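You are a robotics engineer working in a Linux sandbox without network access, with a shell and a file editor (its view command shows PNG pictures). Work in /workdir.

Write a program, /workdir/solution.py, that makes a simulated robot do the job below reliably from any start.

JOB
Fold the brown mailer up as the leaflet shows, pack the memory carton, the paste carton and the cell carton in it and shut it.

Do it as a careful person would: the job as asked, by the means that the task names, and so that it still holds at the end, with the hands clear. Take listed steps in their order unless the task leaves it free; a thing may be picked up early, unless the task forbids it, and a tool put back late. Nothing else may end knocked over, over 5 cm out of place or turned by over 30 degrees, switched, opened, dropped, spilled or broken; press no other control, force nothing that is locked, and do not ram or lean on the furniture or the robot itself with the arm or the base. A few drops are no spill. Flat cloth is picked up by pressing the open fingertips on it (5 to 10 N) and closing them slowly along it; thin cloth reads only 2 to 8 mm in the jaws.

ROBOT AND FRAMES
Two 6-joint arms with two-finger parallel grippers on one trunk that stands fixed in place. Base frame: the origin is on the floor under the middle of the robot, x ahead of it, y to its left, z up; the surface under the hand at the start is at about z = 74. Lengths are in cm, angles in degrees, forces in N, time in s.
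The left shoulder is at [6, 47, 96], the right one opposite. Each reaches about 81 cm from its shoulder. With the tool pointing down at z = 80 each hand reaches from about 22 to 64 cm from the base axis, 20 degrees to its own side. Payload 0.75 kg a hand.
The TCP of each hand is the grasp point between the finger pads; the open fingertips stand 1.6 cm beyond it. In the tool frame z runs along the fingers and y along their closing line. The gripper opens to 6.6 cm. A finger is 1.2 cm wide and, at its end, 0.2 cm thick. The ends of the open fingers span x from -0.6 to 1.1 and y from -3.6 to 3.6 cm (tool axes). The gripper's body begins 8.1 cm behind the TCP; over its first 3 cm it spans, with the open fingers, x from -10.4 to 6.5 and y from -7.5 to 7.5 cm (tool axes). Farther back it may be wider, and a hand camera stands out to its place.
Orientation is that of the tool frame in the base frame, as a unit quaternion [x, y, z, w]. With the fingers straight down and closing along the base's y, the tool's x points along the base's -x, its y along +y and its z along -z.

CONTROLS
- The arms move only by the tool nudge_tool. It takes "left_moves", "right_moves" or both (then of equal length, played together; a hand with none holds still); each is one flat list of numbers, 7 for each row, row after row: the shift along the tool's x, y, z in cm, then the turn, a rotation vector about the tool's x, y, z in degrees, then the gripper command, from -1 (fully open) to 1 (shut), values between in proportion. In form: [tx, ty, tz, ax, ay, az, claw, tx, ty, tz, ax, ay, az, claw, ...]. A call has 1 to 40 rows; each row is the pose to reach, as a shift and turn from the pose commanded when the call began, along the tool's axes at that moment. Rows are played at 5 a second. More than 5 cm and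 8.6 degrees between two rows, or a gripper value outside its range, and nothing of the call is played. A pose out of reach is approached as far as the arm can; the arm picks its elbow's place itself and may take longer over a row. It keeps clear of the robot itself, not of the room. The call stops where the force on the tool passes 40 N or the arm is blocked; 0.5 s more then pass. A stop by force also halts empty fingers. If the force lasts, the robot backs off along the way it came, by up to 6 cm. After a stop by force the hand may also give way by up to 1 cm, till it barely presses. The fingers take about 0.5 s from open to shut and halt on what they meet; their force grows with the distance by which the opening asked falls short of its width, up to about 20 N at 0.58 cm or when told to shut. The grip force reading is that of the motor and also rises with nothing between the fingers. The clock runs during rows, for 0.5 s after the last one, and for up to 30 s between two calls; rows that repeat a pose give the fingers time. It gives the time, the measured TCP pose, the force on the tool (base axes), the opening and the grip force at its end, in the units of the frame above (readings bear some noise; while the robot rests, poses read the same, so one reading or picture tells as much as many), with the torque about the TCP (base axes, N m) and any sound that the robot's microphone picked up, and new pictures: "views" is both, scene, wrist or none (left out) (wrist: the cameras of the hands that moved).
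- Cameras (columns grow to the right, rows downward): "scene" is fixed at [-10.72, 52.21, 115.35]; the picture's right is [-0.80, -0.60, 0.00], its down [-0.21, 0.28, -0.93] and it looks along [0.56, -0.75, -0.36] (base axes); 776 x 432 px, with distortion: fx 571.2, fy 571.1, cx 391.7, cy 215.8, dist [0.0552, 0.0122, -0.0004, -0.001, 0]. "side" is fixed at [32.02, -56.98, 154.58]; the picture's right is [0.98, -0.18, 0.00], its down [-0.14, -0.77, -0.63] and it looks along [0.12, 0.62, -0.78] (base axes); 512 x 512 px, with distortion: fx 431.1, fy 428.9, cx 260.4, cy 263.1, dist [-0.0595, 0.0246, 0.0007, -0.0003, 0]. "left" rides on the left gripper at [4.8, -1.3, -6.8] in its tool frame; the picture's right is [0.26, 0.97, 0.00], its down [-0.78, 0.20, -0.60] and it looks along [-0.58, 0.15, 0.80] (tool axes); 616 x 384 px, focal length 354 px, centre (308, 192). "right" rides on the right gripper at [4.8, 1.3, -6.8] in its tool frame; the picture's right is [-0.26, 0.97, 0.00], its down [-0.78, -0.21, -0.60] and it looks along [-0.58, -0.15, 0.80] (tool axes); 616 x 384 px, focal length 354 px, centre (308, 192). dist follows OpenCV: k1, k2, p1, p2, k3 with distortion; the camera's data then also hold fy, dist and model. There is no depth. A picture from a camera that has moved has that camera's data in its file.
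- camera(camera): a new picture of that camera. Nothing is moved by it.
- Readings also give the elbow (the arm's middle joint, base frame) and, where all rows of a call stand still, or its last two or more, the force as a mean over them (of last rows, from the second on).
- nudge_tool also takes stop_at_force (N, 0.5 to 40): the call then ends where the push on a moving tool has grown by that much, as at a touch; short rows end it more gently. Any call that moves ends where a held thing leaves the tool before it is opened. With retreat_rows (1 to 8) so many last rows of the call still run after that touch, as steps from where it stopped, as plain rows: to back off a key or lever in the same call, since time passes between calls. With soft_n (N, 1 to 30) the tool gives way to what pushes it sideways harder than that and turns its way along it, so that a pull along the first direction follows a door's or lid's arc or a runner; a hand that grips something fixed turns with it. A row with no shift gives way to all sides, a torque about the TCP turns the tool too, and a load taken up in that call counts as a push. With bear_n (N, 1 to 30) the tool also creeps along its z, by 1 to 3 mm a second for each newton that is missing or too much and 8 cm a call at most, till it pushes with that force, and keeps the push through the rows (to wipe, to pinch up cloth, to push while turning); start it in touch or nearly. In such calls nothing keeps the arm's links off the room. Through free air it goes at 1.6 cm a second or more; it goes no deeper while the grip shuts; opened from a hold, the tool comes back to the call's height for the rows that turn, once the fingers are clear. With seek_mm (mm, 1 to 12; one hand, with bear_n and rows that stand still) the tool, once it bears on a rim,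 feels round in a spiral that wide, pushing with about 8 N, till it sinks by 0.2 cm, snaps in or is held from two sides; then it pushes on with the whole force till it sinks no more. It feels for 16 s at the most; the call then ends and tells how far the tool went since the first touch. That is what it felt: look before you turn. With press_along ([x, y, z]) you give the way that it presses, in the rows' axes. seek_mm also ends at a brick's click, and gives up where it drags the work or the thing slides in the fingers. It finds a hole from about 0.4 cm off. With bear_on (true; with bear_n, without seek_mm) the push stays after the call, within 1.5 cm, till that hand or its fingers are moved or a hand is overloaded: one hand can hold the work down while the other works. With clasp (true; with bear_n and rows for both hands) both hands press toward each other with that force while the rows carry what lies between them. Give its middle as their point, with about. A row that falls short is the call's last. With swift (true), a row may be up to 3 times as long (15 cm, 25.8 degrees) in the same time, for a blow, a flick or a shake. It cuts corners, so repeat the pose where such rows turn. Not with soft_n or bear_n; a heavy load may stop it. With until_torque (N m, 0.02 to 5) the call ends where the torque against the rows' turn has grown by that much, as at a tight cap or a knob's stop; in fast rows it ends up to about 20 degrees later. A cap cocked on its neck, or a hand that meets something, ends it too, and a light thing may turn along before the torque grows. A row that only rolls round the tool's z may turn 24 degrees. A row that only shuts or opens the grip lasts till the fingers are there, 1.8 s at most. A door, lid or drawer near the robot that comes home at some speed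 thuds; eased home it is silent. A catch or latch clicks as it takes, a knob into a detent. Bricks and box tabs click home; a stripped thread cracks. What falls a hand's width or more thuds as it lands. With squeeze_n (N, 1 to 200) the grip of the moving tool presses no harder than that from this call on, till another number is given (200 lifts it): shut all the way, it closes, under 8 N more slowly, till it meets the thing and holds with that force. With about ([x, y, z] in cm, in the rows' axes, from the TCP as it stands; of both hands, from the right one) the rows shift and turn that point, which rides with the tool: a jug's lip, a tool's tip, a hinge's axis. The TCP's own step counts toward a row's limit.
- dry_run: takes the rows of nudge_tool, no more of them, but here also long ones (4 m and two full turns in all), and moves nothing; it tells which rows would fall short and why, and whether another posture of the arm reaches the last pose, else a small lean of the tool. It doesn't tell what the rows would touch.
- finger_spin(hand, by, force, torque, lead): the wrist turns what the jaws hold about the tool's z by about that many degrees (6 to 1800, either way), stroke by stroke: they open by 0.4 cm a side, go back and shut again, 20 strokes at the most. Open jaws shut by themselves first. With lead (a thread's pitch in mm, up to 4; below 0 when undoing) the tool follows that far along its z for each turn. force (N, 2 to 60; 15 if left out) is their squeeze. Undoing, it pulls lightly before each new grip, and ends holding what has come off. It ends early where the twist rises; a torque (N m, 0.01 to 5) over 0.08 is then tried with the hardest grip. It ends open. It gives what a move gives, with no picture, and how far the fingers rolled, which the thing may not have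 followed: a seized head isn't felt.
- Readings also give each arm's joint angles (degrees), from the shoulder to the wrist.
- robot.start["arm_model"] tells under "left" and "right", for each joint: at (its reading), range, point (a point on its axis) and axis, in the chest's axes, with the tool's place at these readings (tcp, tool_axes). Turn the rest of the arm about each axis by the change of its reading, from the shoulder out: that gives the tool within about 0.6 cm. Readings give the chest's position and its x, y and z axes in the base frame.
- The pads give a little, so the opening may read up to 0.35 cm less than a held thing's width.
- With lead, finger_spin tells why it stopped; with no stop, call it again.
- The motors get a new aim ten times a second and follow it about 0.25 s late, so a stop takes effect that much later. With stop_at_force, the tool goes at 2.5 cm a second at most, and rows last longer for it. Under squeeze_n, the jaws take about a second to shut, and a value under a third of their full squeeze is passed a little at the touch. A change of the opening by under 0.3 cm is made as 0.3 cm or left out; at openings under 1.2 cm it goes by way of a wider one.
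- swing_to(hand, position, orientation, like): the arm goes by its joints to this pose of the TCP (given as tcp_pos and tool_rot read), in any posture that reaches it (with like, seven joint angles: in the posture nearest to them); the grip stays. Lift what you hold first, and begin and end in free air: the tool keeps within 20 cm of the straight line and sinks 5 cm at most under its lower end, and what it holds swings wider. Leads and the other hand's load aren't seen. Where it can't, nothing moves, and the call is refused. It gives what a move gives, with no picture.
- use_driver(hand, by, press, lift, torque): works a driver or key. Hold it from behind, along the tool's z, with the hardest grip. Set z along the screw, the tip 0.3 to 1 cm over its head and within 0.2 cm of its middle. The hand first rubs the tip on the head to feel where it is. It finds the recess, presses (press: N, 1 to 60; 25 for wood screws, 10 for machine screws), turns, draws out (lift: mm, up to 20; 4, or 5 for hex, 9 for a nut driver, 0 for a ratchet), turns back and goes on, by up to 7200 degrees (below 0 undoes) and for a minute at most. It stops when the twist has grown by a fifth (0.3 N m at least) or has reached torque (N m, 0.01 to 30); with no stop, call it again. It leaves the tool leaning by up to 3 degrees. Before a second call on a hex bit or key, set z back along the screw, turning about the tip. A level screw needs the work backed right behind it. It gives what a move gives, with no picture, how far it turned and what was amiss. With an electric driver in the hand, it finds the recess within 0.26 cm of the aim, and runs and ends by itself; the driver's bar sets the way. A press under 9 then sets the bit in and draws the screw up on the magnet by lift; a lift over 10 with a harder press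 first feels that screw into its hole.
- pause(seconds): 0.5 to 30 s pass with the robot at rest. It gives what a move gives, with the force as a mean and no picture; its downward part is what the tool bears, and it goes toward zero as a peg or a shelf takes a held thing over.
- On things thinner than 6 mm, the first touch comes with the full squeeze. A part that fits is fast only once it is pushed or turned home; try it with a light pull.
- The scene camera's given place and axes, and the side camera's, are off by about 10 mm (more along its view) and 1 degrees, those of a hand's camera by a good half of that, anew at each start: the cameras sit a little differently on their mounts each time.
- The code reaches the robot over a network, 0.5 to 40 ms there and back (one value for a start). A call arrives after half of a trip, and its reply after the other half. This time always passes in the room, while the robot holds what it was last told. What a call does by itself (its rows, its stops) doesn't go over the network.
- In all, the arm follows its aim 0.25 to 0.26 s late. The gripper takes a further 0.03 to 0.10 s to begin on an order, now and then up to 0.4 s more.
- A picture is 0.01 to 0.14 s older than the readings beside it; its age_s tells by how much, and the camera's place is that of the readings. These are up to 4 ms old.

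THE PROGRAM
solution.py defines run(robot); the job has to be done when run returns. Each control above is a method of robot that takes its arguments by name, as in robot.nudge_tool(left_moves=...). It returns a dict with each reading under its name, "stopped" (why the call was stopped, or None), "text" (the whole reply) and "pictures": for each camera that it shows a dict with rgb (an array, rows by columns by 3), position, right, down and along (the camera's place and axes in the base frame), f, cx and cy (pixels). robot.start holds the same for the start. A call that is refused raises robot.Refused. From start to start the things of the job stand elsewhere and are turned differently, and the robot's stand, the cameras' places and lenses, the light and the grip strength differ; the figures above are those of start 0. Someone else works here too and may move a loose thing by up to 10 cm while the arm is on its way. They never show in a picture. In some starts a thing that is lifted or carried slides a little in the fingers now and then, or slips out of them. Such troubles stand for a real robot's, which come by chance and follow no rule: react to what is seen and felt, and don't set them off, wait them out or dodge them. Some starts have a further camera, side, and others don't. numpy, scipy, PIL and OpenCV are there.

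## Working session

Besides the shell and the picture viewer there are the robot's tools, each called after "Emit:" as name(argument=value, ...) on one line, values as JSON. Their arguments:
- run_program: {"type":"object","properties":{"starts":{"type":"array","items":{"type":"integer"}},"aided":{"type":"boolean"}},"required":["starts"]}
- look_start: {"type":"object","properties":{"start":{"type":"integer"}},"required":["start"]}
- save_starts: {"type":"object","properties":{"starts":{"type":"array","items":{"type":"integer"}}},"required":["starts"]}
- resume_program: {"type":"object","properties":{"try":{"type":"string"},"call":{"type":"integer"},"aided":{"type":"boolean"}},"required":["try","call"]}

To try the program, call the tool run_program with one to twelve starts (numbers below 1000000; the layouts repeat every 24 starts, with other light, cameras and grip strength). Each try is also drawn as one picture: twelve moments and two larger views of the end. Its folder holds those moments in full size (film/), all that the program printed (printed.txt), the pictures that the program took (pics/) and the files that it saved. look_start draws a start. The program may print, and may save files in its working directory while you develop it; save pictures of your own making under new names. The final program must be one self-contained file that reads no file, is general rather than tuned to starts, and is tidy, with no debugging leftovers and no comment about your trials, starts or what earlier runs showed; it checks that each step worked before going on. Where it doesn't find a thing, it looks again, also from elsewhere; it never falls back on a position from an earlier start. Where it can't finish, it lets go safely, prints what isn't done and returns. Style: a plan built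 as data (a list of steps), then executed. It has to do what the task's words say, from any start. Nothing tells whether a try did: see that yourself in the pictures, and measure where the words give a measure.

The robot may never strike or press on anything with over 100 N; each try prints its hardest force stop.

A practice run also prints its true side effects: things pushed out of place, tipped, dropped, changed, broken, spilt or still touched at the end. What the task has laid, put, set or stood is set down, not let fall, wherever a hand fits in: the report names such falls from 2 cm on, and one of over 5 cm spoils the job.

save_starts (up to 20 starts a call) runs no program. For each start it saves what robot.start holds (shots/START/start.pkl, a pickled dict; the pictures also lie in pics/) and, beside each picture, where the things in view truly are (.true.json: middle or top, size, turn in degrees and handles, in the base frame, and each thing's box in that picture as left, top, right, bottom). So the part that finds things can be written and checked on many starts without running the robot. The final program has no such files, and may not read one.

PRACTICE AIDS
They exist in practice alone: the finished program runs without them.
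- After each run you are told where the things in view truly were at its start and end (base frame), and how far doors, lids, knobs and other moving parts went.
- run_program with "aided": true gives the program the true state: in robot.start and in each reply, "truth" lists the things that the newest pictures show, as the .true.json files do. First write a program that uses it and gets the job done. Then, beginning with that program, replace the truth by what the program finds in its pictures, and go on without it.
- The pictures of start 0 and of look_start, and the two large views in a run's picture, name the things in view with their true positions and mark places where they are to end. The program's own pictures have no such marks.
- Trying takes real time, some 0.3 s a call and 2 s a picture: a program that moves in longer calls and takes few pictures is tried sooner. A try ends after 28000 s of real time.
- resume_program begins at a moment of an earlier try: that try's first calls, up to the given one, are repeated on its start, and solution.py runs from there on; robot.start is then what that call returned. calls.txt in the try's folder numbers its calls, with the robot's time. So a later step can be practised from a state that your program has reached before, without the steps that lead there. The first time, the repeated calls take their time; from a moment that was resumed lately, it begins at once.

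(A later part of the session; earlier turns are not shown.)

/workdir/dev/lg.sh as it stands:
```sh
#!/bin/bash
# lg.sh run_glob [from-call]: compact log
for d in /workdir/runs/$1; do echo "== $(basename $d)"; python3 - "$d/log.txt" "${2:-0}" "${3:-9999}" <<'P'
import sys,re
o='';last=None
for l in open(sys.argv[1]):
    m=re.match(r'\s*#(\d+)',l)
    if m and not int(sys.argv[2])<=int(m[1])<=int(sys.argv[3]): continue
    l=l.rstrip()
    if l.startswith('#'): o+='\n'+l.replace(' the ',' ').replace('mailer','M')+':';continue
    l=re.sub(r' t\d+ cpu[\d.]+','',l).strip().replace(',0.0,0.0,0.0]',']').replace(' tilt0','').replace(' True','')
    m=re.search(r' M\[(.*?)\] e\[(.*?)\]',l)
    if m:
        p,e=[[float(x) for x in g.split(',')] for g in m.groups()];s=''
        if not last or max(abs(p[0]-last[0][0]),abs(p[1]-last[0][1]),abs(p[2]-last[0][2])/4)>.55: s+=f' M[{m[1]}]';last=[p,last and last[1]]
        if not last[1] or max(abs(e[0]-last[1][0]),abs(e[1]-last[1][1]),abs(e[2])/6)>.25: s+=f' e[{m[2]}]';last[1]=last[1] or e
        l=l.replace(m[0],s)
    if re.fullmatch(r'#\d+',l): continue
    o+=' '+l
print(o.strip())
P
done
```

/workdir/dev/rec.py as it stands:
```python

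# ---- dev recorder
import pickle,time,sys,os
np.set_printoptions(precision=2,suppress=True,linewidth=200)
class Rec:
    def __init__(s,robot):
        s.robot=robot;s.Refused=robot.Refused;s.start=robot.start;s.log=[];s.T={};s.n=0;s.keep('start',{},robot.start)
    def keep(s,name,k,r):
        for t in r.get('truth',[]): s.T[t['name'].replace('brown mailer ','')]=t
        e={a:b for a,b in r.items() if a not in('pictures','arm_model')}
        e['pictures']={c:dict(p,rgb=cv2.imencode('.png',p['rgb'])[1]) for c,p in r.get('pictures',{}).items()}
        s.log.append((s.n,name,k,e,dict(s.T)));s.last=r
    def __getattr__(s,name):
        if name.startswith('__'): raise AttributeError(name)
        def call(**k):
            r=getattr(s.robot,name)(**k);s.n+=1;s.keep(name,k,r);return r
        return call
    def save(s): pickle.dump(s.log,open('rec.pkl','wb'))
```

Emit:
run_program(starts=[144,147,149,151,154,155,157,159,161,164,166,167], aided=true)

```text
start 144: the simulator could not run this start; take another

start 147: the simulator could not run this start; take another

start 149: the program ran to its end; ended at 1334 s after 618 calls; force stops 0; side effects: wj cell carton was dropped, not set down; cell carton was let fall 9 cm into its place; picture: runs/072_start149/film.png
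truly, at the start (base frame, cm): brown mailer middle [40.8, -9.3, 74.1], turned -173.0 degrees; memory carton middle [60.7, 5.8, 74.8], turned -107.0 degrees; brown mailer inside top [40.8, -9.7, 74.3], turned -173.0 degrees; paste carton middle [38.6, 7.7, 74.9], turned -23.0 degrees; cell carton middle [47.4, 10.9, 74.8], turned -94.0 degrees; brown mailer back wall middle [41.8, -17.5, 74.1], turned to -0.0 degrees (shut 90.0, open 0.0); brown mailer right back ear middle [31.1, -18.7, 74.1], turned to 0.0 degrees (shut 90.0, open 0.0); brown mailer lid middle [42.8, -25.6, 74.1], turned to -0.0 degrees (shut 90.0, open 0.0); brown mailer right lid wing middle [32.9, -26.8, 74.1], turned to 0.0 degrees (shut 90.0, open 0.0); brown mailer right outer wall middle [28.9, -10.7, 74.1], turned to -0.0 degrees (shut 90.0, open 0.0); brown mailer right wall top middle [25.4, -11.2, 74.1], turned to -0.0 degrees (shut 90.0, open 0.0); brown mailer left back ear middle [52.4, -16.1, 74.1], turned to 0.0 degrees (shut 90.0, open 0.0); brown mailer tuck flap middle [43.7, -33.3, 74.1], turned to -0.0 degrees (shut 90.0, open 0.0); brown mailer left lid wing middle [52.7, -24.4, 74.1], turned to 0.0 degrees (shut 90.0, open 0.0); brown mailer right inner wall middle [22.0, -11.6, 74.1], turned to -0.0 degrees (shut 90.0, open 0.0); brown mailer front wall middle [39.8, -1.1, 74.1], turned to 0.0 degrees (shut 90.0, open 0.0)
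truly, at the end (base frame, cm): brown mailer left wall top middle [41.3, -1.2, 80.5], turned to 82.4 degrees (shut 90.0, open 0.0); brown mailer right wall top middle [42.3, -18.2, 80.5], turned to 82.8 degrees (shut 90.0, open 0.0); brown mailer left outer wall middle [41.3, -0.9, 77.3], turned to 89.6 degrees (shut 90.0, open 0.0); brown mailer left inner wall middle [41.3, -1.6, 77.5], turned to 96.9 degrees (shut 90.0, open 0.0); brown mailer left lid wing middle [41.5, -2.2, 77.9], turned to 95.7 degrees (shut 90.0, open 0.0); brown mailer right outer wall middle [42.3, -18.5, 77.3], turned to 89.6 degrees (shut 90.0, open 0.0); brown mailer right inner wall middle [42.3, -17.8, 77.5], turned to 96.5 degrees (shut 90.0, open 0.0); brown mailer right lid wing middle [42.4, -17.3, 77.9], turned to 91.4 degrees (shut 90.0, open 0.0); brown mailer lid middle [41.8, -9.7, 80.2], turned to 91.5 degrees (shut 90.0, open 0.0); brown mailer front wall middle [36.6, -10.0, 77.3], turned to 89.2 degrees (shut 90.0, open 0.0); brown mailer tuck flap middle [36.9, -10.0, 77.2], turned to 88.1 degrees (shut 90.0, open 0.0); brown mailer back wall middle [46.9, -9.4, 77.3], turned to 91.2 degrees (shut 90.0, open 0.0); washing basket middle [40.0, -64.0, 75.7], turned -90.0 degrees; screen cloth middle [44.0, -66.5, 76.4], its own corners [[37.0, -57.5, 74.5], [35.1, -64.0, 74.5], [51.7, -70.8, 77.8], [50.3, -61.3, 76.7]], 29% lying open
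truly, parts that move: brown mailer back wall turns from 90 (shut) to 0 (open) degrees: -0 at the start, -0.1 to 92.7 on the way, 91.2 at the end; brown mailer right back ear turns from 90 (shut) to 0 (open) degrees: 0 at the start, -23.1 to 150.3 on the way, 89.4 at the end; brown mailer lid turns from 90 (shut) to 0 (open) degrees: -0 at the start, -5.4 to 91.5 on the way, 91.5 at the end; brown mailer right lid wing turns from 90 (shut) to 0 (open) degrees: 0 at the start, 0 to 154.3 on the way, 91.4 at the end; brown mailer right outer wall turns from 90 (shut) to 0 (open) degrees: -0 at the start, -0 to 90.4 on the way, 89.6 at the end; brown mailer right wall top turns from 90 (shut) to 0 (open) degrees: -0 at the start, -0 to 97.9 on the way, 82.8 at the end; brown mailer left back ear turns from 90 (shut) to 0 (open) degrees: 0 at the start, -22.1 to 155.8 on the way, 90 at the end; brown mailer tuck flap turns from 90 (shut) to 0 (open) degrees: -0 at the start, -0 to 121.6 on the way, 88.1 at the end
END

start 151: the simulator could not run this start; take another

start 154: the program ran to its end; ended at 1186 s after 581 calls; force stops 0; side effects: none; picture: runs/072_start154/film.png
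truly, at the start (base frame, cm): brown mailer middle [46.0, -24.5, 74.1], turned -164.0 degrees; memory carton middle [61.0, 12.3, 74.8], turned -118.0 degrees; brown mailer inside top [46.1, -24.9, 74.3], turned -164.0 degrees; paste carton middle [46.4, 11.6, 74.9], turned -71.0 degrees; cell carton middle [47.5, 1.3, 74.8], turned 152.0 degrees; brown mailer right front ear middle [33.3, -19.7, 74.1], turned to -0.0 degrees (shut 90.0, open 0.0); brown mailer right outer wall middle [34.4, -27.9, 74.1], turned to -0.0 degrees (shut 90.0, open 0.0); brown mailer right wall top middle [31.1, -28.9, 74.1], turned to -0.0 degrees (shut 90.0, open 0.0); brown mailer front wall middle [43.6, -16.6, 74.1], turned to 0.0 degrees (shut 90.0, open 0.0); brown mailer right inner wall middle [27.8, -29.8, 74.1], turned to -0.0 degrees (shut 90.0, open 0.0); brown mailer right back ear middle [38.0, -35.4, 74.1], turned to 0.0 degrees (shut 90.0, open 0.0); brown mailer back wall middle [48.3, -32.5, 74.1], turned to -0.0 degrees (shut 90.0, open 0.0); brown mailer left front ear middle [54.0, -13.6, 74.1], turned to -0.0 degrees (shut 90.0, open 0.0); brown mailer left outer wall middle [57.5, -21.1, 74.1], turned to -0.0 degrees (shut 90.0, open 0.0); brown mailer right lid wing middle [41.0, -43.1, 74.1], turned to 0.0 degrees (shut 90.0, open 0.0); brown mailer lid middle [50.6, -40.3, 74.1], turned to -0.0 degrees (shut 90.0, open 0.0)
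truly, at the end (base frame, cm): brown mailer middle [40.4, -9.5, 74.1], turned -90.0 degrees; memory carton middle [40.6, -10.2, 75.1], turned -179.0 degrees; brown mailer inside top [40.8, -9.5, 74.3], turned -90.0 degrees; paste carton middle [40.7, -14.5, 75.2], turned 179.0 degrees; cell carton middle [41.0, -5.1, 75.1], turned 180.0 degrees; brown mailer left wall top middle [40.4, -1.0, 80.5], turned to 81.5 degrees (shut 90.0, open 0.0); brown mailer right wall top middle [40.4, -18.1, 80.5], turned to 81.7 degrees (shut 90.0, open 0.0); brown mailer left outer wall middle [40.4, -0.7, 77.3], turned to 89.6 degrees (shut 90.0, open 0.0); brown mailer left front ear middle [37.5, -1.0, 77.2], turned to 89.7 degrees (shut 90.0, open 0.0); brown mailer left inner wall middle [40.4, -1.4, 77.5], turned to 97.8 degrees (shut 90.0, open 0.0); brown mailer right outer wall middle [40.4, -18.4, 77.3], turned to 89.6 degrees (shut 90.0, open 0.0); brown mailer right front ear middle [37.4, -18.0, 77.2], turned to 89.5 degrees (shut 90.0, open 0.0); brown mailer left lid wing middle [40.6, -2.0, 77.9], turned to 95.1 degrees (shut 90.0, open 0.0); brown mailer right inner wall middle [40.4, -17.7, 77.5], turned to 97.5 degrees (shut 90.0, open 0.0); brown mailer right lid wing middle [40.5, -17.1, 77.9], turned to 93.3 degrees (shut 90.0, open 0.0); brown mailer left back ear middle [43.2, -1.0, 77.1], turned to 89.5 degrees (shut 90.0, open 0.0)
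truly, parts that move: brown mailer right front ear turns from 90 (shut) to 0 (open) degrees: -0 at the start, -7.3 to 154.9 on the way, 89.5 at the end; brown mailer right outer wall turns from 90 (shut) to 0 (open) degrees: -0 at the start, -0 to 90.4 on the way, 89.6 at the end; brown mailer right wall top turns from 90 (shut) to 0 (open) degrees: -0 at the start, -0 to 97.9 on the way, 81.7 at the end; brown mailer front wall turns from 90 (shut) to 0 (open) degrees: 0 at the start, 0 to 139.7 on the way, 89.2 at the end; brown mailer right inner wall turns from 90 (shut) to 0 (open) degrees: -0 at the start, -0 to 113.8 on the way, 97.5 at the end; brown mailer right back ear turns from 90 (shut) to 0 (open) degrees: 0 at the start, -21.8 to 146.6 on the way, 89.5 at the end; brown mailer back wall turns from 90 (shut) to 0 (open) degrees: -0 at the start, -0.1 to 92.7 on the way, 89.7 at the end; brown mailer left front ear turns from 90 (shut) to 0 (open) degrees: -0 at the start, -6.7 to 164.7 on the way, 89.7 at the end
END

start 155: the program ran to its end; ended at 1219 s after 589 calls; force stops 0; side effects: none; picture: runs/072_start155/film.png
truly, at the start (base frame, cm): brown mailer middle [45.0, -25.1, 74.1], turned -153.0 degrees; memory carton middle [25.7, -5.9, 74.8], turned 119.0 degrees; brown mailer inside top [45.2, -25.5, 74.3], turned -153.0 degrees; paste carton middle [36.5, 3.0, 74.9], turned -98.0 degrees; cell carton middle [48.9, -0.4, 74.8], turned 79.0 degrees; brown mailer right back ear middle [39.1, -37.2, 74.1], turned to 0.0 degrees (shut 90.0, open 0.0); brown mailer right lid wing middle [43.4, -44.3, 74.1], turned to 0.0 degrees (shut 90.0, open 0.0); brown mailer right outer wall middle [34.3, -30.5,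 74.1], turned to -0.0 degrees (shut 90.0, open 0.0); brown mailer right wall top middle [31.2, -32.1, 74.1], turned to -0.0 degrees (shut 90.0, open 0.0); brown mailer right inner wall middle [28.1, -33.6, 74.1], turned to -0.0 degrees (shut 90.0, open 0.0); brown mailer back wall middle [48.7, -32.5, 74.1], turned to -0.0 degrees (shut 90.0, open 0.0); brown mailer lid middle [52.4, -39.8, 74.1], turned to -0.0 degrees (shut 90.0, open 0.0); brown mailer right front ear middle [31.7, -22.6, 74.1], turned to -0.0 degrees (shut 90.0, open 0.0); brown mailer tuck flap middle [55.9, -46.7, 74.1], turned to -0.0 degrees (shut 90.0, open 0.0); brown mailer front wall middle [41.3, -17.7, 74.1], turned to 0.0 degrees (shut 90.0, open 0.0); brown mailer left back ear middle [58.3, -27.6, 74.1], turned to 0.0 degrees (shut 90.0, open 0.0)
truly, at the end (base frame, cm): brown mailer right wall top middle [40.9, -18.5, 80.5], turned to 82.8 degrees (shut 90.0, open 0.0); brown mailer left wall top middle [41.2, -1.4, 80.5], turned to 82.7 degrees (shut 90.0, open 0.0); brown mailer right outer wall middle [40.9, -18.8, 77.3], turned to 89.6 degrees (shut 90.0, open 0.0); brown mailer right inner wall middle [40.9, -18.1, 77.5], turned to 96.4 degrees (shut 90.0, open 0.0); brown mailer right lid wing middle [41.1, -17.5, 77.9], turned to 93.2 degrees (shut 90.0, open 0.0); brown mailer left outer wall middle [41.2, -1.1, 77.3], turned to 89.6 degrees (shut 90.0, open 0.0); brown mailer left inner wall middle [41.2, -1.8, 77.5], turned to 96.6 degrees (shut 90.0, open 0.0); brown mailer left lid wing middle [41.3, -2.4, 77.9], turned to 94.3 degrees (shut 90.0, open 0.0); brown mailer lid middle [41.1, -9.9, 80.2], turned to 91.5 degrees (shut 90.0, open 0.0); brown mailer front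 wall middle [35.8, -9.9, 77.3], turned to 89.2 degrees (shut 90.0, open 0.0); brown mailer tuck flap middle [36.1, -9.9, 77.2], turned to 88.1 degrees (shut 90.0, open 0.0); brown mailer back wall middle [46.1, -10.0, 77.3], turned to 91.1 degrees (shut 90.0, open 0.0)
truly, parts that move: brown mailer right back ear turns from 90 (shut) to 0 (open) degrees: 0 at the start, -22.1 to 152.5 on the way, 89.4 at the end; brown mailer right lid wing turns from 90 (shut) to 0 (open) degrees: 0 at the start, -0.5 to 157.1 on the way, 93.2 at the end; brown mailer right outer wall turns from 90 (shut) to 0 (open) degrees: -0 at the start, -0 to 90.4 on the way, 89.6 at the end; brown mailer right wall top turns from 90 (shut) to 0 (open) degrees: -0 at the start, -0 to 98 on the way, 82.8 at the end; brown mailer right inner wall turns from 90 (shut) to 0 (open) degrees: -0 at the start, -0 to 112.7 on the way, 96.4 at the end; brown mailer back wall turns from 90 (shut) to 0 (open) degrees: -0 at the start, -0.1 to 92.7 on the way, 91.1 at the end; brown mailer lid turns from 90 (shut) to 0 (open) degrees: -0 at the start, -5.3 to 91.5 on the way, 91.5 at the end; brown mailer right front ear turns from 90 (shut) to 0 (open) degrees: -0 at the start, -9.9 to 162.5 on the way, 89.6 at the end
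END

start 157: the program ran to its end; ended at 1220 s after 589 calls; force stops 0; side effects: none; picture: runs/072_start157/film.png
truly, at the start (base frame, cm): brown mailer middle [34.8, -31.0, 74.1], turned -99.0 degrees; memory carton middle [36.7, -1.4, 74.8], turned -50.0 degrees; brown mailer inside top [35.2, -31.1, 74.3], turned -99.0 degrees; paste carton middle [55.8, -3.4, 74.9], turned 89.0 degrees; cell carton middle [46.1, -6.4, 74.8], turned -87.0 degrees; brown mailer right outer wall middle [33.0, -42.9, 74.1], turned to -0.0 degrees (shut 90.0, open 0.0); brown mailer right front ear middle [25.1, -40.4, 74.1], turned to -0.0 degrees (shut 90.0, open 0.0); brown mailer right wall top middle [32.5, -46.3, 74.1], turned to -0.0 degrees (shut 90.0, open 0.0); brown mailer front wall middle [26.6, -29.8, 74.1], turned to 0.0 degrees (shut 90.0, open 0.0); brown mailer right back ear middle [41.2, -42.8, 74.1], turned to 0.0 degrees (shut 90.0, open 0.0); brown mailer right inner wall middle [32.0, -49.7, 74.1], turned to -0.0 degrees (shut 90.0, open 0.0); brown mailer back wall middle [43.0, -32.2, 74.1], turned to -0.0 degrees (shut 90.0, open 0.0); brown mailer left inner wall middle [37.6, -12.3, 74.1], turned to -0.0 degrees (shut 90.0, open 0.0); brown mailer left wall top middle [37.1, -15.7, 74.1], turned to -0.0 degrees (shut 90.0, open 0.0); brown mailer left front ear middle [28.3, -19.1, 74.1], turned to -0.0 degrees (shut 90.0, open 0.0); brown mailer right lid wing middle [49.5, -43.3, 74.1], turned to 0.0 degrees (shut 90.0, open 0.0)
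truly, at the end (base frame, cm): brown mailer right wall top middle [40.4, -19.0, 80.5], turned to 82.0 degrees (shut 90.0, open 0.0); brown mailer left wall top middle [40.9, -1.9, 80.5], turned to 81.4 degrees (shut 90.0, open 0.0); brown mailer right outer wall middle [40.4, -19.3, 77.3], turned to 89.6 degrees (shut 90.0, open 0.0); brown mailer right inner wall middle [40.4, -18.6, 77.5], turned to 97.3 degrees (shut 90.0, open 0.0); brown mailer right lid wing middle [40.6, -18.0, 77.9], turned to 92.9 degrees (shut 90.0, open 0.0); brown mailer left outer wall middle [40.9, -1.6, 77.3], turned to 89.6 degrees (shut 90.0, open 0.0); brown mailer left inner wall middle [40.9, -2.3, 77.5], turned to 97.9 degrees (shut 90.0, open 0.0); brown mailer left lid wing middle [41.1, -3.0, 77.9], turned to 95.2 degrees (shut 90.0, open 0.0); brown mailer lid middle [40.7, -10.4, 80.2], turned to 91.5 degrees (shut 90.0, open 0.0); brown mailer front wall middle [35.5, -10.3, 77.3], turned to 89.2 degrees (shut 90.0, open 0.0); brown mailer tuck flap middle [35.8, -10.3, 77.2], turned to 88.1 degrees (shut 90.0, open 0.0); brown mailer back wall middle [45.8, -10.6, 77.3], turned to 91.1 degrees (shut 90.0, open 0.0)
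truly, parts that move: brown mailer right outer wall turns from 90 (shut) to 0 (open) degrees: -0 at the start, -0 to 90.4 on the way, 89.6 at the end; brown mailer right front ear turns from 90 (shut) to 0 (open) degrees: -0 at the start, -13.4 to 159.3 on the way, 89.5 at the end; brown mailer right wall top turns from 90 (shut) to 0 (open) degrees: -0 at the start, -0 to 97.7 on the way, 82 at the end; brown mailer front wall turns from 90 (shut) to 0 (open) degrees: 0 at the start, 0 to 142 on the way, 89.2 at the end; brown mailer right back ear turns from 90 (shut) to 0 (open) degrees: 0 at the start, -21.3 to 148.5 on the way, 89.4 at the end; brown mailer right inner wall turns from 90 (shut) to 0 (open) degrees: -0 at the start, -0 to 118.7 on the way, 97.3 at the end; brown mailer back wall turns from 90 (shut) to 0 (open) degrees: -0 at the start, -0.1 to 92.7 on the way, 91.1 at the end; brown mailer left inner wall turns from 90 (shut) to 0 (open) degrees: -0 at the start, -0.1 to 119 on the way, 97.9 at the end
END

start 159: the simulator could not run this start; take another

start 161: the program ran to its end; ended at 1165 s after 557 calls; force stops 0; side effects: none; picture: runs/072_start161/film.png
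truly, at the start (base frame, cm): brown mailer middle [42.2, -22.6, 74.1], turned -80.0 degrees; memory carton middle [35.8, 12.0, 74.8], turned -33.0 degrees; brown mailer inside top [42.5, -22.6, 74.3], turned -80.0 degrees; paste carton middle [51.5, 11.1, 74.9], turned -12.0 degrees; cell carton middle [50.1, -2.4, 74.8], turned 62.0 degrees; brown mailer left inner wall middle [38.9, -4.0, 74.1], turned to -0.0 degrees (shut 90.0, open 0.0); brown mailer front wall middle [34.0, -24.0, 74.1], turned to 0.0 degrees (shut 90.0, open 0.0); brown mailer left wall top middle [39.5, -7.4, 74.1], turned to -0.0 degrees (shut 90.0, open 0.0); brown mailer right front ear middle [35.9, -34.6, 74.1], turned to -0.0 degrees (shut 90.0, open 0.0); brown mailer left front ear middle [32.3, -13.4, 74.1], turned to -0.0 degrees (shut 90.0, open 0.0); brown mailer left outer wall middle [40.1, -10.8, 74.1], turned to -0.0 degrees (shut 90.0, open 0.0); brown mailer right outer wall middle [44.2, -34.5, 74.1], turned to -0.0 degrees (shut 90.0, open 0.0); brown mailer back wall middle [50.3, -21.2, 74.1], turned to -0.0 degrees (shut 90.0, open 0.0); brown mailer right wall top middle [44.8, -37.9, 74.1], turned to -0.0 degrees (shut 90.0, open 0.0); brown mailer left back ear middle [48.4, -10.7, 74.1], turned to 0.0 degrees (shut 90.0, open 0.0); brown mailer right back ear middle [52.0, -31.8, 74.1], turned to 0.0 degrees (shut 90.0, open 0.0)
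truly, at the end (base frame, cm): brown mailer middle [40.2, -10.7, 74.1], turned -94.0 degrees; memory carton middle [40.9, -11.8, 75.1], turned -4.0 degrees; brown mailer inside top [40.6, -10.7, 74.3], turned -94.0 degrees; paste carton middle [40.3, -15.3, 75.2], turned 175.0 degrees; cell carton middle [42.5, -6.3, 75.1], turned 177.0 degrees; brown mailer right wall top middle [39.6, -19.2, 80.5], turned to 81.1 degrees (shut 90.0, open 0.0); brown mailer left wall top middle [40.8, -2.2, 80.5], turned to 83.6 degrees (shut 90.0, open 0.0); brown mailer right outer wall middle [39.5, -19.5, 77.3], turned to 89.6 degrees (shut 90.0, open 0.0); brown mailer right inner wall middle [39.6, -18.8, 77.5], turned to 98.2 degrees (shut 90.0, open 0.0); brown mailer right lid wing middle [39.8, -18.2, 77.9], turned to 94.8 degrees (shut 90.0, open 0.0); brown mailer right front ear middle [36.7, -19.0, 77.2], turned to 89.5 degrees (shut 90.0, open 0.0); brown mailer right back ear middle [42.4, -19.4, 77.1], turned to 89.5 degrees (shut 90.0, open 0.0); brown mailer left front ear middle [37.9, -2.0, 77.2], turned to 89.6 degrees (shut 90.0, open 0.0); brown mailer left outer wall middle [40.8, -1.9, 77.3], turned to 89.6 degrees (shut 90.0, open 0.0); brown mailer left inner wall middle [40.8, -2.6, 77.5], turned to 95.7 degrees (shut 90.0, open 0.0); brown mailer left lid wing middle [40.9, -3.3, 77.9], turned to 95.3 degrees (shut 90.0, open 0.0)
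truly, parts that move: brown mailer left inner wall turns from 90 (shut) to 0 (open) degrees: -0 at the start, -0.1 to 116 on the way, 95.7 at the end; brown mailer front wall turns from 90 (shut) to 0 (open) degrees: 0 at the start, 0 to 141.5 on the way, 89.2 at the end; brown mailer left wall top turns from 90 (shut) to 0 (open) degrees: -0 at the start, -0 to 98.2 on the way, 83.6 at the end; brown mailer right front ear turns from 90 (shut) to 0 (open) degrees: -0 at the start, -12.2 to 157.4 on the way, 89.5 at the end; brown mailer left front ear turns from 90 (shut) to 0 (open) degrees: -0 at the start, -10.3 to 165.1 on the way, 89.6 at the end; brown mailer left outer wall turns from 90 (shut) to 0 (open) degrees: -0 at the start, -0.2 to 90.4 on the way, 89.6 at the end; brown mailer right outer wall turns from 90 (shut) to 0 (open) degrees: -0 at the start, -0 to 90.4 on the way, 89.6 at the end; brown mailer back wall turns from 90 (shut) to 0 (open) degrees: -0 at the start, -0.1 to 92.7 on the way, 91.1 at the end
END

start 164: the program ran to its end; ended at 1323 s after 641 calls; force stops 0; side effects: none; picture: runs/072_start164/film.png
truly, at the start (base frame, cm): brown mailer middle [34.5, -7.5, 74.1], turned -103.0 degrees; memory carton middle [42.7, 19.2, 74.8], turned -171.0 degrees; brown mailer inside top [34.9, -7.6, 74.3], turned -103.0 degrees; paste carton middle [67.5, 13.2, 74.9], turned 131.0 degrees; cell carton middle [48.7, 9.3, 74.8], turned 88.0 degrees; brown mailer left inner wall middle [38.6, 10.9, 74.1], turned to -0.0 degrees (shut 90.0, open 0.0); brown mailer left wall top middle [37.9, 7.6, 74.1], turned to -0.0 degrees (shut 90.0, open 0.0); brown mailer right outer wall middle [31.9, -19.3, 74.1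], turned to -0.0 degrees (shut 90.0, open 0.0); brown mailer back wall middle [42.6, -9.3, 74.1], turned to -0.0 degrees (shut 90.0, open 0.0); brown mailer front wall middle [26.5, -5.7, 74.1], turned to 0.0 degrees (shut 90.0, open 0.0); brown mailer right back ear middle [40.1, -19.8, 74.1], turned to 0.0 degrees (shut 90.0, open 0.0); brown mailer left outer wall middle [37.1, 4.2, 74.1], turned to -0.0 degrees (shut 90.0, open 0.0); brown mailer right front ear middle [24.2, -16.3, 74.1], turned to -0.0 degrees (shut 90.0, open 0.0); brown mailer right wall top middle [31.2, -22.7, 74.1], turned to -0.0 degrees (shut 90.0, open 0.0); brown mailer left front ear middle [28.9, 4.7, 74.1], turned to -0.0 degrees (shut 90.0, open 0.0); brown mailer right inner wall middle [30.4, -26.0, 74.1], turned to -0.0 degrees (shut 90.0, open 0.0)
truly, at the end (base frame, cm): brown mailer right wall top middle [39.4, -18.9, 80.5], turned to 82.7 degrees (shut 90.0, open 0.0); brown mailer left wall top middle [40.4, -1.9, 80.5], turned to 83.4 degrees (shut 90.0, open 0.0); brown mailer right outer wall middle [39.4, -19.2, 77.3], turned to 89.6 degrees (shut 90.0, open 0.0); brown mailer right lid wing middle [39.6, -18.0, 77.9], turned to 91.9 degrees (shut 90.0, open 0.0); brown mailer right inner wall middle [39.4, -18.5, 77.5], turned to 96.6 degrees (shut 90.0, open 0.0); brown mailer left outer wall middle [40.4, -1.5, 77.3], turned to 89.6 degrees (shut 90.0, open 0.0); brown mailer left inner wall middle [40.4, -2.2, 77.5], turned to 95.9 degrees (shut 90.0, open 0.0); brown mailer left lid wing middle [40.5, -2.9, 77.9], turned to 96.1 degrees (shut 90.0, open 0.0); brown mailer lid middle [39.9, -10.4, 80.2], turned to 91.5 degrees (shut 90.0, open 0.0); brown mailer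 front wall middle [34.7, -10.0, 77.3], turned to 89.2 degrees (shut 90.0, open 0.0); brown mailer tuck flap middle [35.0, -10.1, 77.2], turned to 88.1 degrees (shut 90.0, open 0.0); brown mailer back wall middle [45.0, -10.7, 77.3], turned to 91.1 degrees (shut 90.0, open 0.0); washing basket middle [40.0, -54.0, 75.7], turned -90.0 degrees; screen cloth middle [44.0, -56.5, 76.4], its own corners [[36.9, -47.5, 74.5], [35.0, -54.0, 74.5], [51.7, -60.8, 77.8], [50.2, -51.3, 76.7]], 29% lying open; cloth tray middle [63.5, -57.0, 75.2], turned -90.0 degrees
truly, parts that move: brown mailer left inner wall turns from 90 (shut) to 0 (open) degrees: -0 at the start, -0.1 to 110.9 on the way, 95.9 at the end; brown mailer left wall top turns from 90 (shut) to 0 (open) degrees: -0 at the start, -0 to 98.3 on the way, 83.4 at the end; brown mailer right outer wall turns from 90 (shut) to 0 (open) degrees: -0 at the start, -0 to 90.4 on the way, 89.6 at the end; brown mailer back wall turns from 90 (shut) to 0 (open) degrees: -0 at the start, -0.1 to 92.7 on the way, 91.1 at the end; brown mailer front wall turns from 90 (shut) to 0 (open) degrees: 0 at the start, 0 to 140.7 on the way, 89.2 at the end; brown mailer right back ear turns from 90 (shut) to 0 (open) degrees: 0 at the start, -23.2 to 152.1 on the way, 89.4 at the end; brown mailer left outer wall turns from 90 (shut) to 0 (open) degrees: -0 at the start, -0.2 to 90.4 on the way, 89.6 at the end; brown mailer right front ear turns from 90 (shut) to 0 (open) degrees: -0 at the start, -10.1 to 159.7 on the way, 89.5 at the end
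END

start 166: the program ran to its end; ended at 1278 s after 585 calls; force stops 0; side effects: none; picture: runs/072_start166/film.png
truly, at the start (base frame, cm): brown mailer middle [54.2, -21.3, 74.1], turned 150.0 degrees; memory carton middle [50.5, -0.1, 74.8], turned -12.0 degrees; brown mailer inside top [54.0, -21.6, 74.3], turned 150.0 degrees; paste carton middle [46.5, 9.6, 74.9], turned 168.0 degrees; cell carton middle [58.7, 13.4, 74.8], turned 2.0 degrees; brown mailer right back ear middle [40.8, -22.9, 74.1], turned to 0.0 degrees (shut 90.0, open 0.0); brown mailer right wall top middle [40.8, -13.5, 74.1], turned to -0.0 degrees (shut 90.0, open 0.0); brown mailer right inner wall middle [37.9, -11.7, 74.1], turned to -0.0 degrees (shut 90.0, open 0.0); brown mailer right outer wall middle [43.8, -15.2, 74.1], turned to -0.0 degrees (shut 90.0, open 0.0); brown mailer right lid wing middle [37.3, -30.4, 74.1], turned to 0.0 degrees (shut 90.0, open 0.0); brown mailer back wall middle [50.0, -28.5, 74.1], turned to -0.0 degrees (shut 90.0, open 0.0); brown mailer right front ear middle [49.1, -8.8, 74.1], turned to -0.0 degrees (shut 90.0, open 0.0); brown mailer lid middle [45.9, -35.5, 74.1], turned to -0.0 degrees (shut 90.0, open 0.0); brown mailer front wall middle [58.4, -14.2, 74.1], turned to 0.0 degrees (shut 90.0, open 0.0); brown mailer tuck flap middle [41.9, -42.2, 74.1], turned to -0.0 degrees (shut 90.0, open 0.0); brown mailer left back ear middle [59.3, -33.8, 74.1], turned to 0.0 degrees (shut 90.0, open 0.0)
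truly, at the end (base frame, cm): brown mailer middle [40.9, -10.6, 74.1], turned -88.0 degrees; memory carton middle [41.3, -10.9, 75.1], turned 0.0 degrees; brown mailer inside top [41.3, -10.6, 74.3], turned -88.0 degrees; paste carton middle [41.4, -15.5, 75.2], turned 0.0 degrees; cell carton middle [41.6, -6.0, 75.1], turned 1.0 degrees; brown mailer right wall top middle [41.2, -19.1, 80.5], turned to 81.5 degrees (shut 90.0, open 0.0); brown mailer left wall top middle [40.6, -2.1, 80.5], turned to 80.9 degrees (shut 90.0, open 0.0); brown mailer right front ear middle [38.3, -19.2, 77.2], turned to 89.5 degrees (shut 90.0, open 0.0); brown mailer right outer wall middle [41.2, -19.4, 77.3], turned to 89.6 degrees (shut 90.0, open 0.0); brown mailer right inner wall middle [41.2, -18.7, 77.5], turned to 97.7 degrees (shut 90.0, open 0.0); brown mailer right lid wing middle [41.3, -18.1, 77.9], turned to 94.8 degrees (shut 90.0, open 0.0); brown mailer left outer wall middle [40.6, -1.7, 77.3], turned to 89.6 degrees (shut 90.0, open 0.0); brown mailer left front ear middle [37.7, -2.2, 77.2], turned to 89.8 degrees (shut 90.0, open 0.0); brown mailer left inner wall middle [40.6, -2.5, 77.5], turned to 98.4 degrees (shut 90.0, open 0.0); brown mailer right back ear middle [44.0, -19.0, 77.1], turned to 89.5 degrees (shut 90.0, open 0.0); brown mailer left lid wing middle [40.8, -3.1, 77.9], turned to 95.2 degrees (shut 90.0, open 0.0)
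truly, parts that move: brown mailer right back ear turns from 90 (shut) to 0 (open) degrees: 0 at the start, -19.4 to 149.6 on the way, 89.5 at the end; brown mailer right wall top turns from 90 (shut) to 0 (open) degrees: -0 at the start, -0 to 96.3 on the way, 81.5 at the end; brown mailer right inner wall turns from 90 (shut) to 0 (open) degrees: -0 at the start, -0 to 116 on the way, 97.7 at the end; brown mailer right outer wall turns from 90 (shut) to 0 (open) degrees: -0 at the start, -0 to 90.4 on the way, 89.6 at the end; brown mailer right lid wing turns from 90 (shut) to 0 (open) degrees: 0 at the start, 0 to 160 on the way, 94.8 at the end; brown mailer back wall turns from 90 (shut) to 0 (open) degrees: -0 at the start, -0 to 92.7 on the way, 89.8 at the end; brown mailer right front ear turns from 90 (shut) to 0 (open) degrees: -0 at the start, -6.1 to 153.3 on the way, 89.5 at the end; brown mailer lid turns from 90 (shut) to 0 (open) degrees: -0 at the start, -5.4 to 91.5 on the way, 91.5 at the end
END

start 167: the program ran to its end; ended at 1191 s after 571 calls; force stops 0; side effects: none; picture: runs/072_start167/film.png
truly, at the start (base frame, cm): brown mailer middle [34.5, -32.5, 74.1], turned -47.0 degrees; memory carton middle [31.2, -0.6, 74.8], turned -110.0 degrees; brown mailer inside top [34.8, -32.3, 74.3], turned -47.0 degrees; paste carton middle [43.3, -6.1, 74.9], turned 170.0 degrees; cell carton middle [57.6, -6.8, 74.8], turned -112.0 degrees; brown mailer front wall middle [28.4, -38.1, 74.1], turned to 0.0 degrees (shut 90.0, open 0.0); brown mailer left front ear middle [21.2, -30.1, 74.1], turned to -0.0 degrees (shut 90.0, open 0.0); brown mailer right front ear middle [35.8, -46.0, 74.1], turned to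 -0.0 degrees (shut 90.0, open 0.0); brown mailer left lid wing middle [39.8, -14.0, 74.1], turned to 0.0 degrees (shut 90.0, open 0.0); brown mailer left outer wall middle [26.4, -23.7, 74.1], turned to -0.0 degrees (shut 90.0, open 0.0); brown mailer right outer wall middle [42.6, -41.4, 74.1], turned to -0.0 degrees (shut 90.0, open 0.0); brown mailer left wall top middle [24.0, -21.1, 74.1], turned to -0.0 degrees (shut 90.0, open 0.0); brown mailer back wall middle [40.6, -26.9, 74.1], turned to -0.0 degrees (shut 90.0, open 0.0); brown mailer left back ear middle [33.2, -19.1, 74.1], turned to 0.0 degrees (shut 90.0, open 0.0); brown mailer right wall top middle [45.0, -43.9, 74.1], turned to -0.0 degrees (shut 90.0, open 0.0); brown mailer left inner wall middle [21.7, -18.6, 74.1], turned to -0.0 degrees (shut 90.0, open 0.0)
truly, at the end (base frame, cm): brown mailer right wall top middle [42.0, -19.0, 80.5], turned to 83.6 degrees (shut 90.0, open 0.0); brown mailer left wall top middle [41.4, -2.0, 80.5], turned to 82.7 degrees (shut 90.0, open 0.0); brown mailer right outer wall middle [42.0, -19.4, 77.3], turned to 89.6 degrees (shut 90.0, open 0.0); brown mailer right lid wing middle [42.1, -18.2, 77.9], turned to 91.0 degrees (shut 90.0, open 0.0); brown mailer right inner wall middle [42.0, -18.7, 77.5], turned to 95.7 degrees (shut 90.0, open 0.0); brown mailer left outer wall middle [41.4, -1.7, 77.3], turned to 89.6 degrees (shut 90.0, open 0.0); brown mailer left inner wall middle [41.4, -2.4, 77.5], turned to 96.6 degrees (shut 90.0, open 0.0); brown mailer left lid wing middle [41.6, -3.0, 77.9], turned to 94.7 degrees (shut 90.0, open 0.0); brown mailer lid middle [41.7, -10.5, 80.2], turned to 91.5 degrees (shut 90.0, open 0.0); brown mailer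 front wall middle [36.5, -10.7, 77.3], turned to 89.3 degrees (shut 90.0, open 0.0); brown mailer tuck flap middle [36.8, -10.7, 77.2], turned to 88.1 degrees (shut 90.0, open 0.0); brown mailer back wall middle [46.8, -10.3, 77.3], turned to 91.2 degrees (shut 90.0, open 0.0); leaflet middle [74.8, -18.6, 87.3], turned -91.0 degrees
truly, parts that move: brown mailer front wall turns from 90 (shut) to 0 (open) degrees: 0 at the start, 0 to 141.2 on the way, 89.3 at the end; brown mailer left front ear turns from 90 (shut) to 0 (open) degrees: -0 at the start, -9.8 to 167.7 on the way, 89.5 at the end; brown mailer right front ear turns from 90 (shut) to 0 (open) degrees: -0 at the start, -11.6 to 157.2 on the way, 89.4 at the end; brown mailer left lid wing turns from 90 (shut) to 0 (open) degrees: 0 at the start, 0 to 161.5 on the way, 94.7 at the end; brown mailer left outer wall turns from 90 (shut) to 0 (open) degrees: -0 at the start, -0.2 to 90.4 on the way, 89.6 at the end; brown mailer right outer wall turns from 90 (shut) to 0 (open) degrees: -0 at the start, -0 to 90.4 on the way, 89.6 at the end; brown mailer left wall top turns from 90 (shut) to 0 (open) degrees: -0 at the start, -0 to 98.3 on the way, 82.7 at the end; brown mailer back wall turns from 90 (shut) to 0 (open) degrees: -0 at the start, -0 to 92.7 on the way, 91.2 at the end
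END
```

```bash
cd /workdir; ls; ls runs | tail -20; wc -l src/*; cat dev/x.sh; cat dev/lq.sh
```

```text
__pycache__
dev
pics
runs
shots
solution.py
src
start0
071_start154
071_start155
071_start157
071_start159
071_start161
071_start164
071_start166
071_start167
072_start144
072_start147
072_start149
072_start151
072_start154
072_start155
072_start157
072_start159
072_start161
072_start164
072_start166
072_start167
   200 src/bench.py
   452 src/core.py
   426 src/fold.py
   191 src/layout.py
   169 src/model.py
   273 src/pack.py
   184 src/plan.py
   277 src/sight.py
  2172 total
#!/bin/bash
# x.sh [job.py ...]: solution = src/* (+ recorder + jobs)
cd /workdir; cat src/{core,model,sight,bench,layout,fold,pack,plan}.py > solution.py
if [ -n "$1" ]; then cat dev/rec.py "$@" >> solution.py; fi
#!/bin/bash
# lq.sh glob [from to]: very compact log (only retries, failures, large errors)
/workdir/dev/lg.sh "$@" | sed -E 's/ [LR](WT|IW)=[0-9]+(\([+-][0-9]+\))?//g; s/ #[0-9]+ [a-z]+\/side [0-9.]+ \[[^]]*\] e\[[^]]*\]//g; s/ [LR][BF]E=-[0-9]+\([+-][0-9]+\)//g; s/ e\[-?0\.[0-5],-?0\.[0-5],(-?[01]\.[0-9]|-?0\.[0-5],-?[01]\.[0-9])\]//g; s/( #[0-9]+)+( #[0-9]+)/\2/g; s/ #[0-9]+$//' | grep -vE '^#[0-9]+ (let go of M|hold M|measure up):$'
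```

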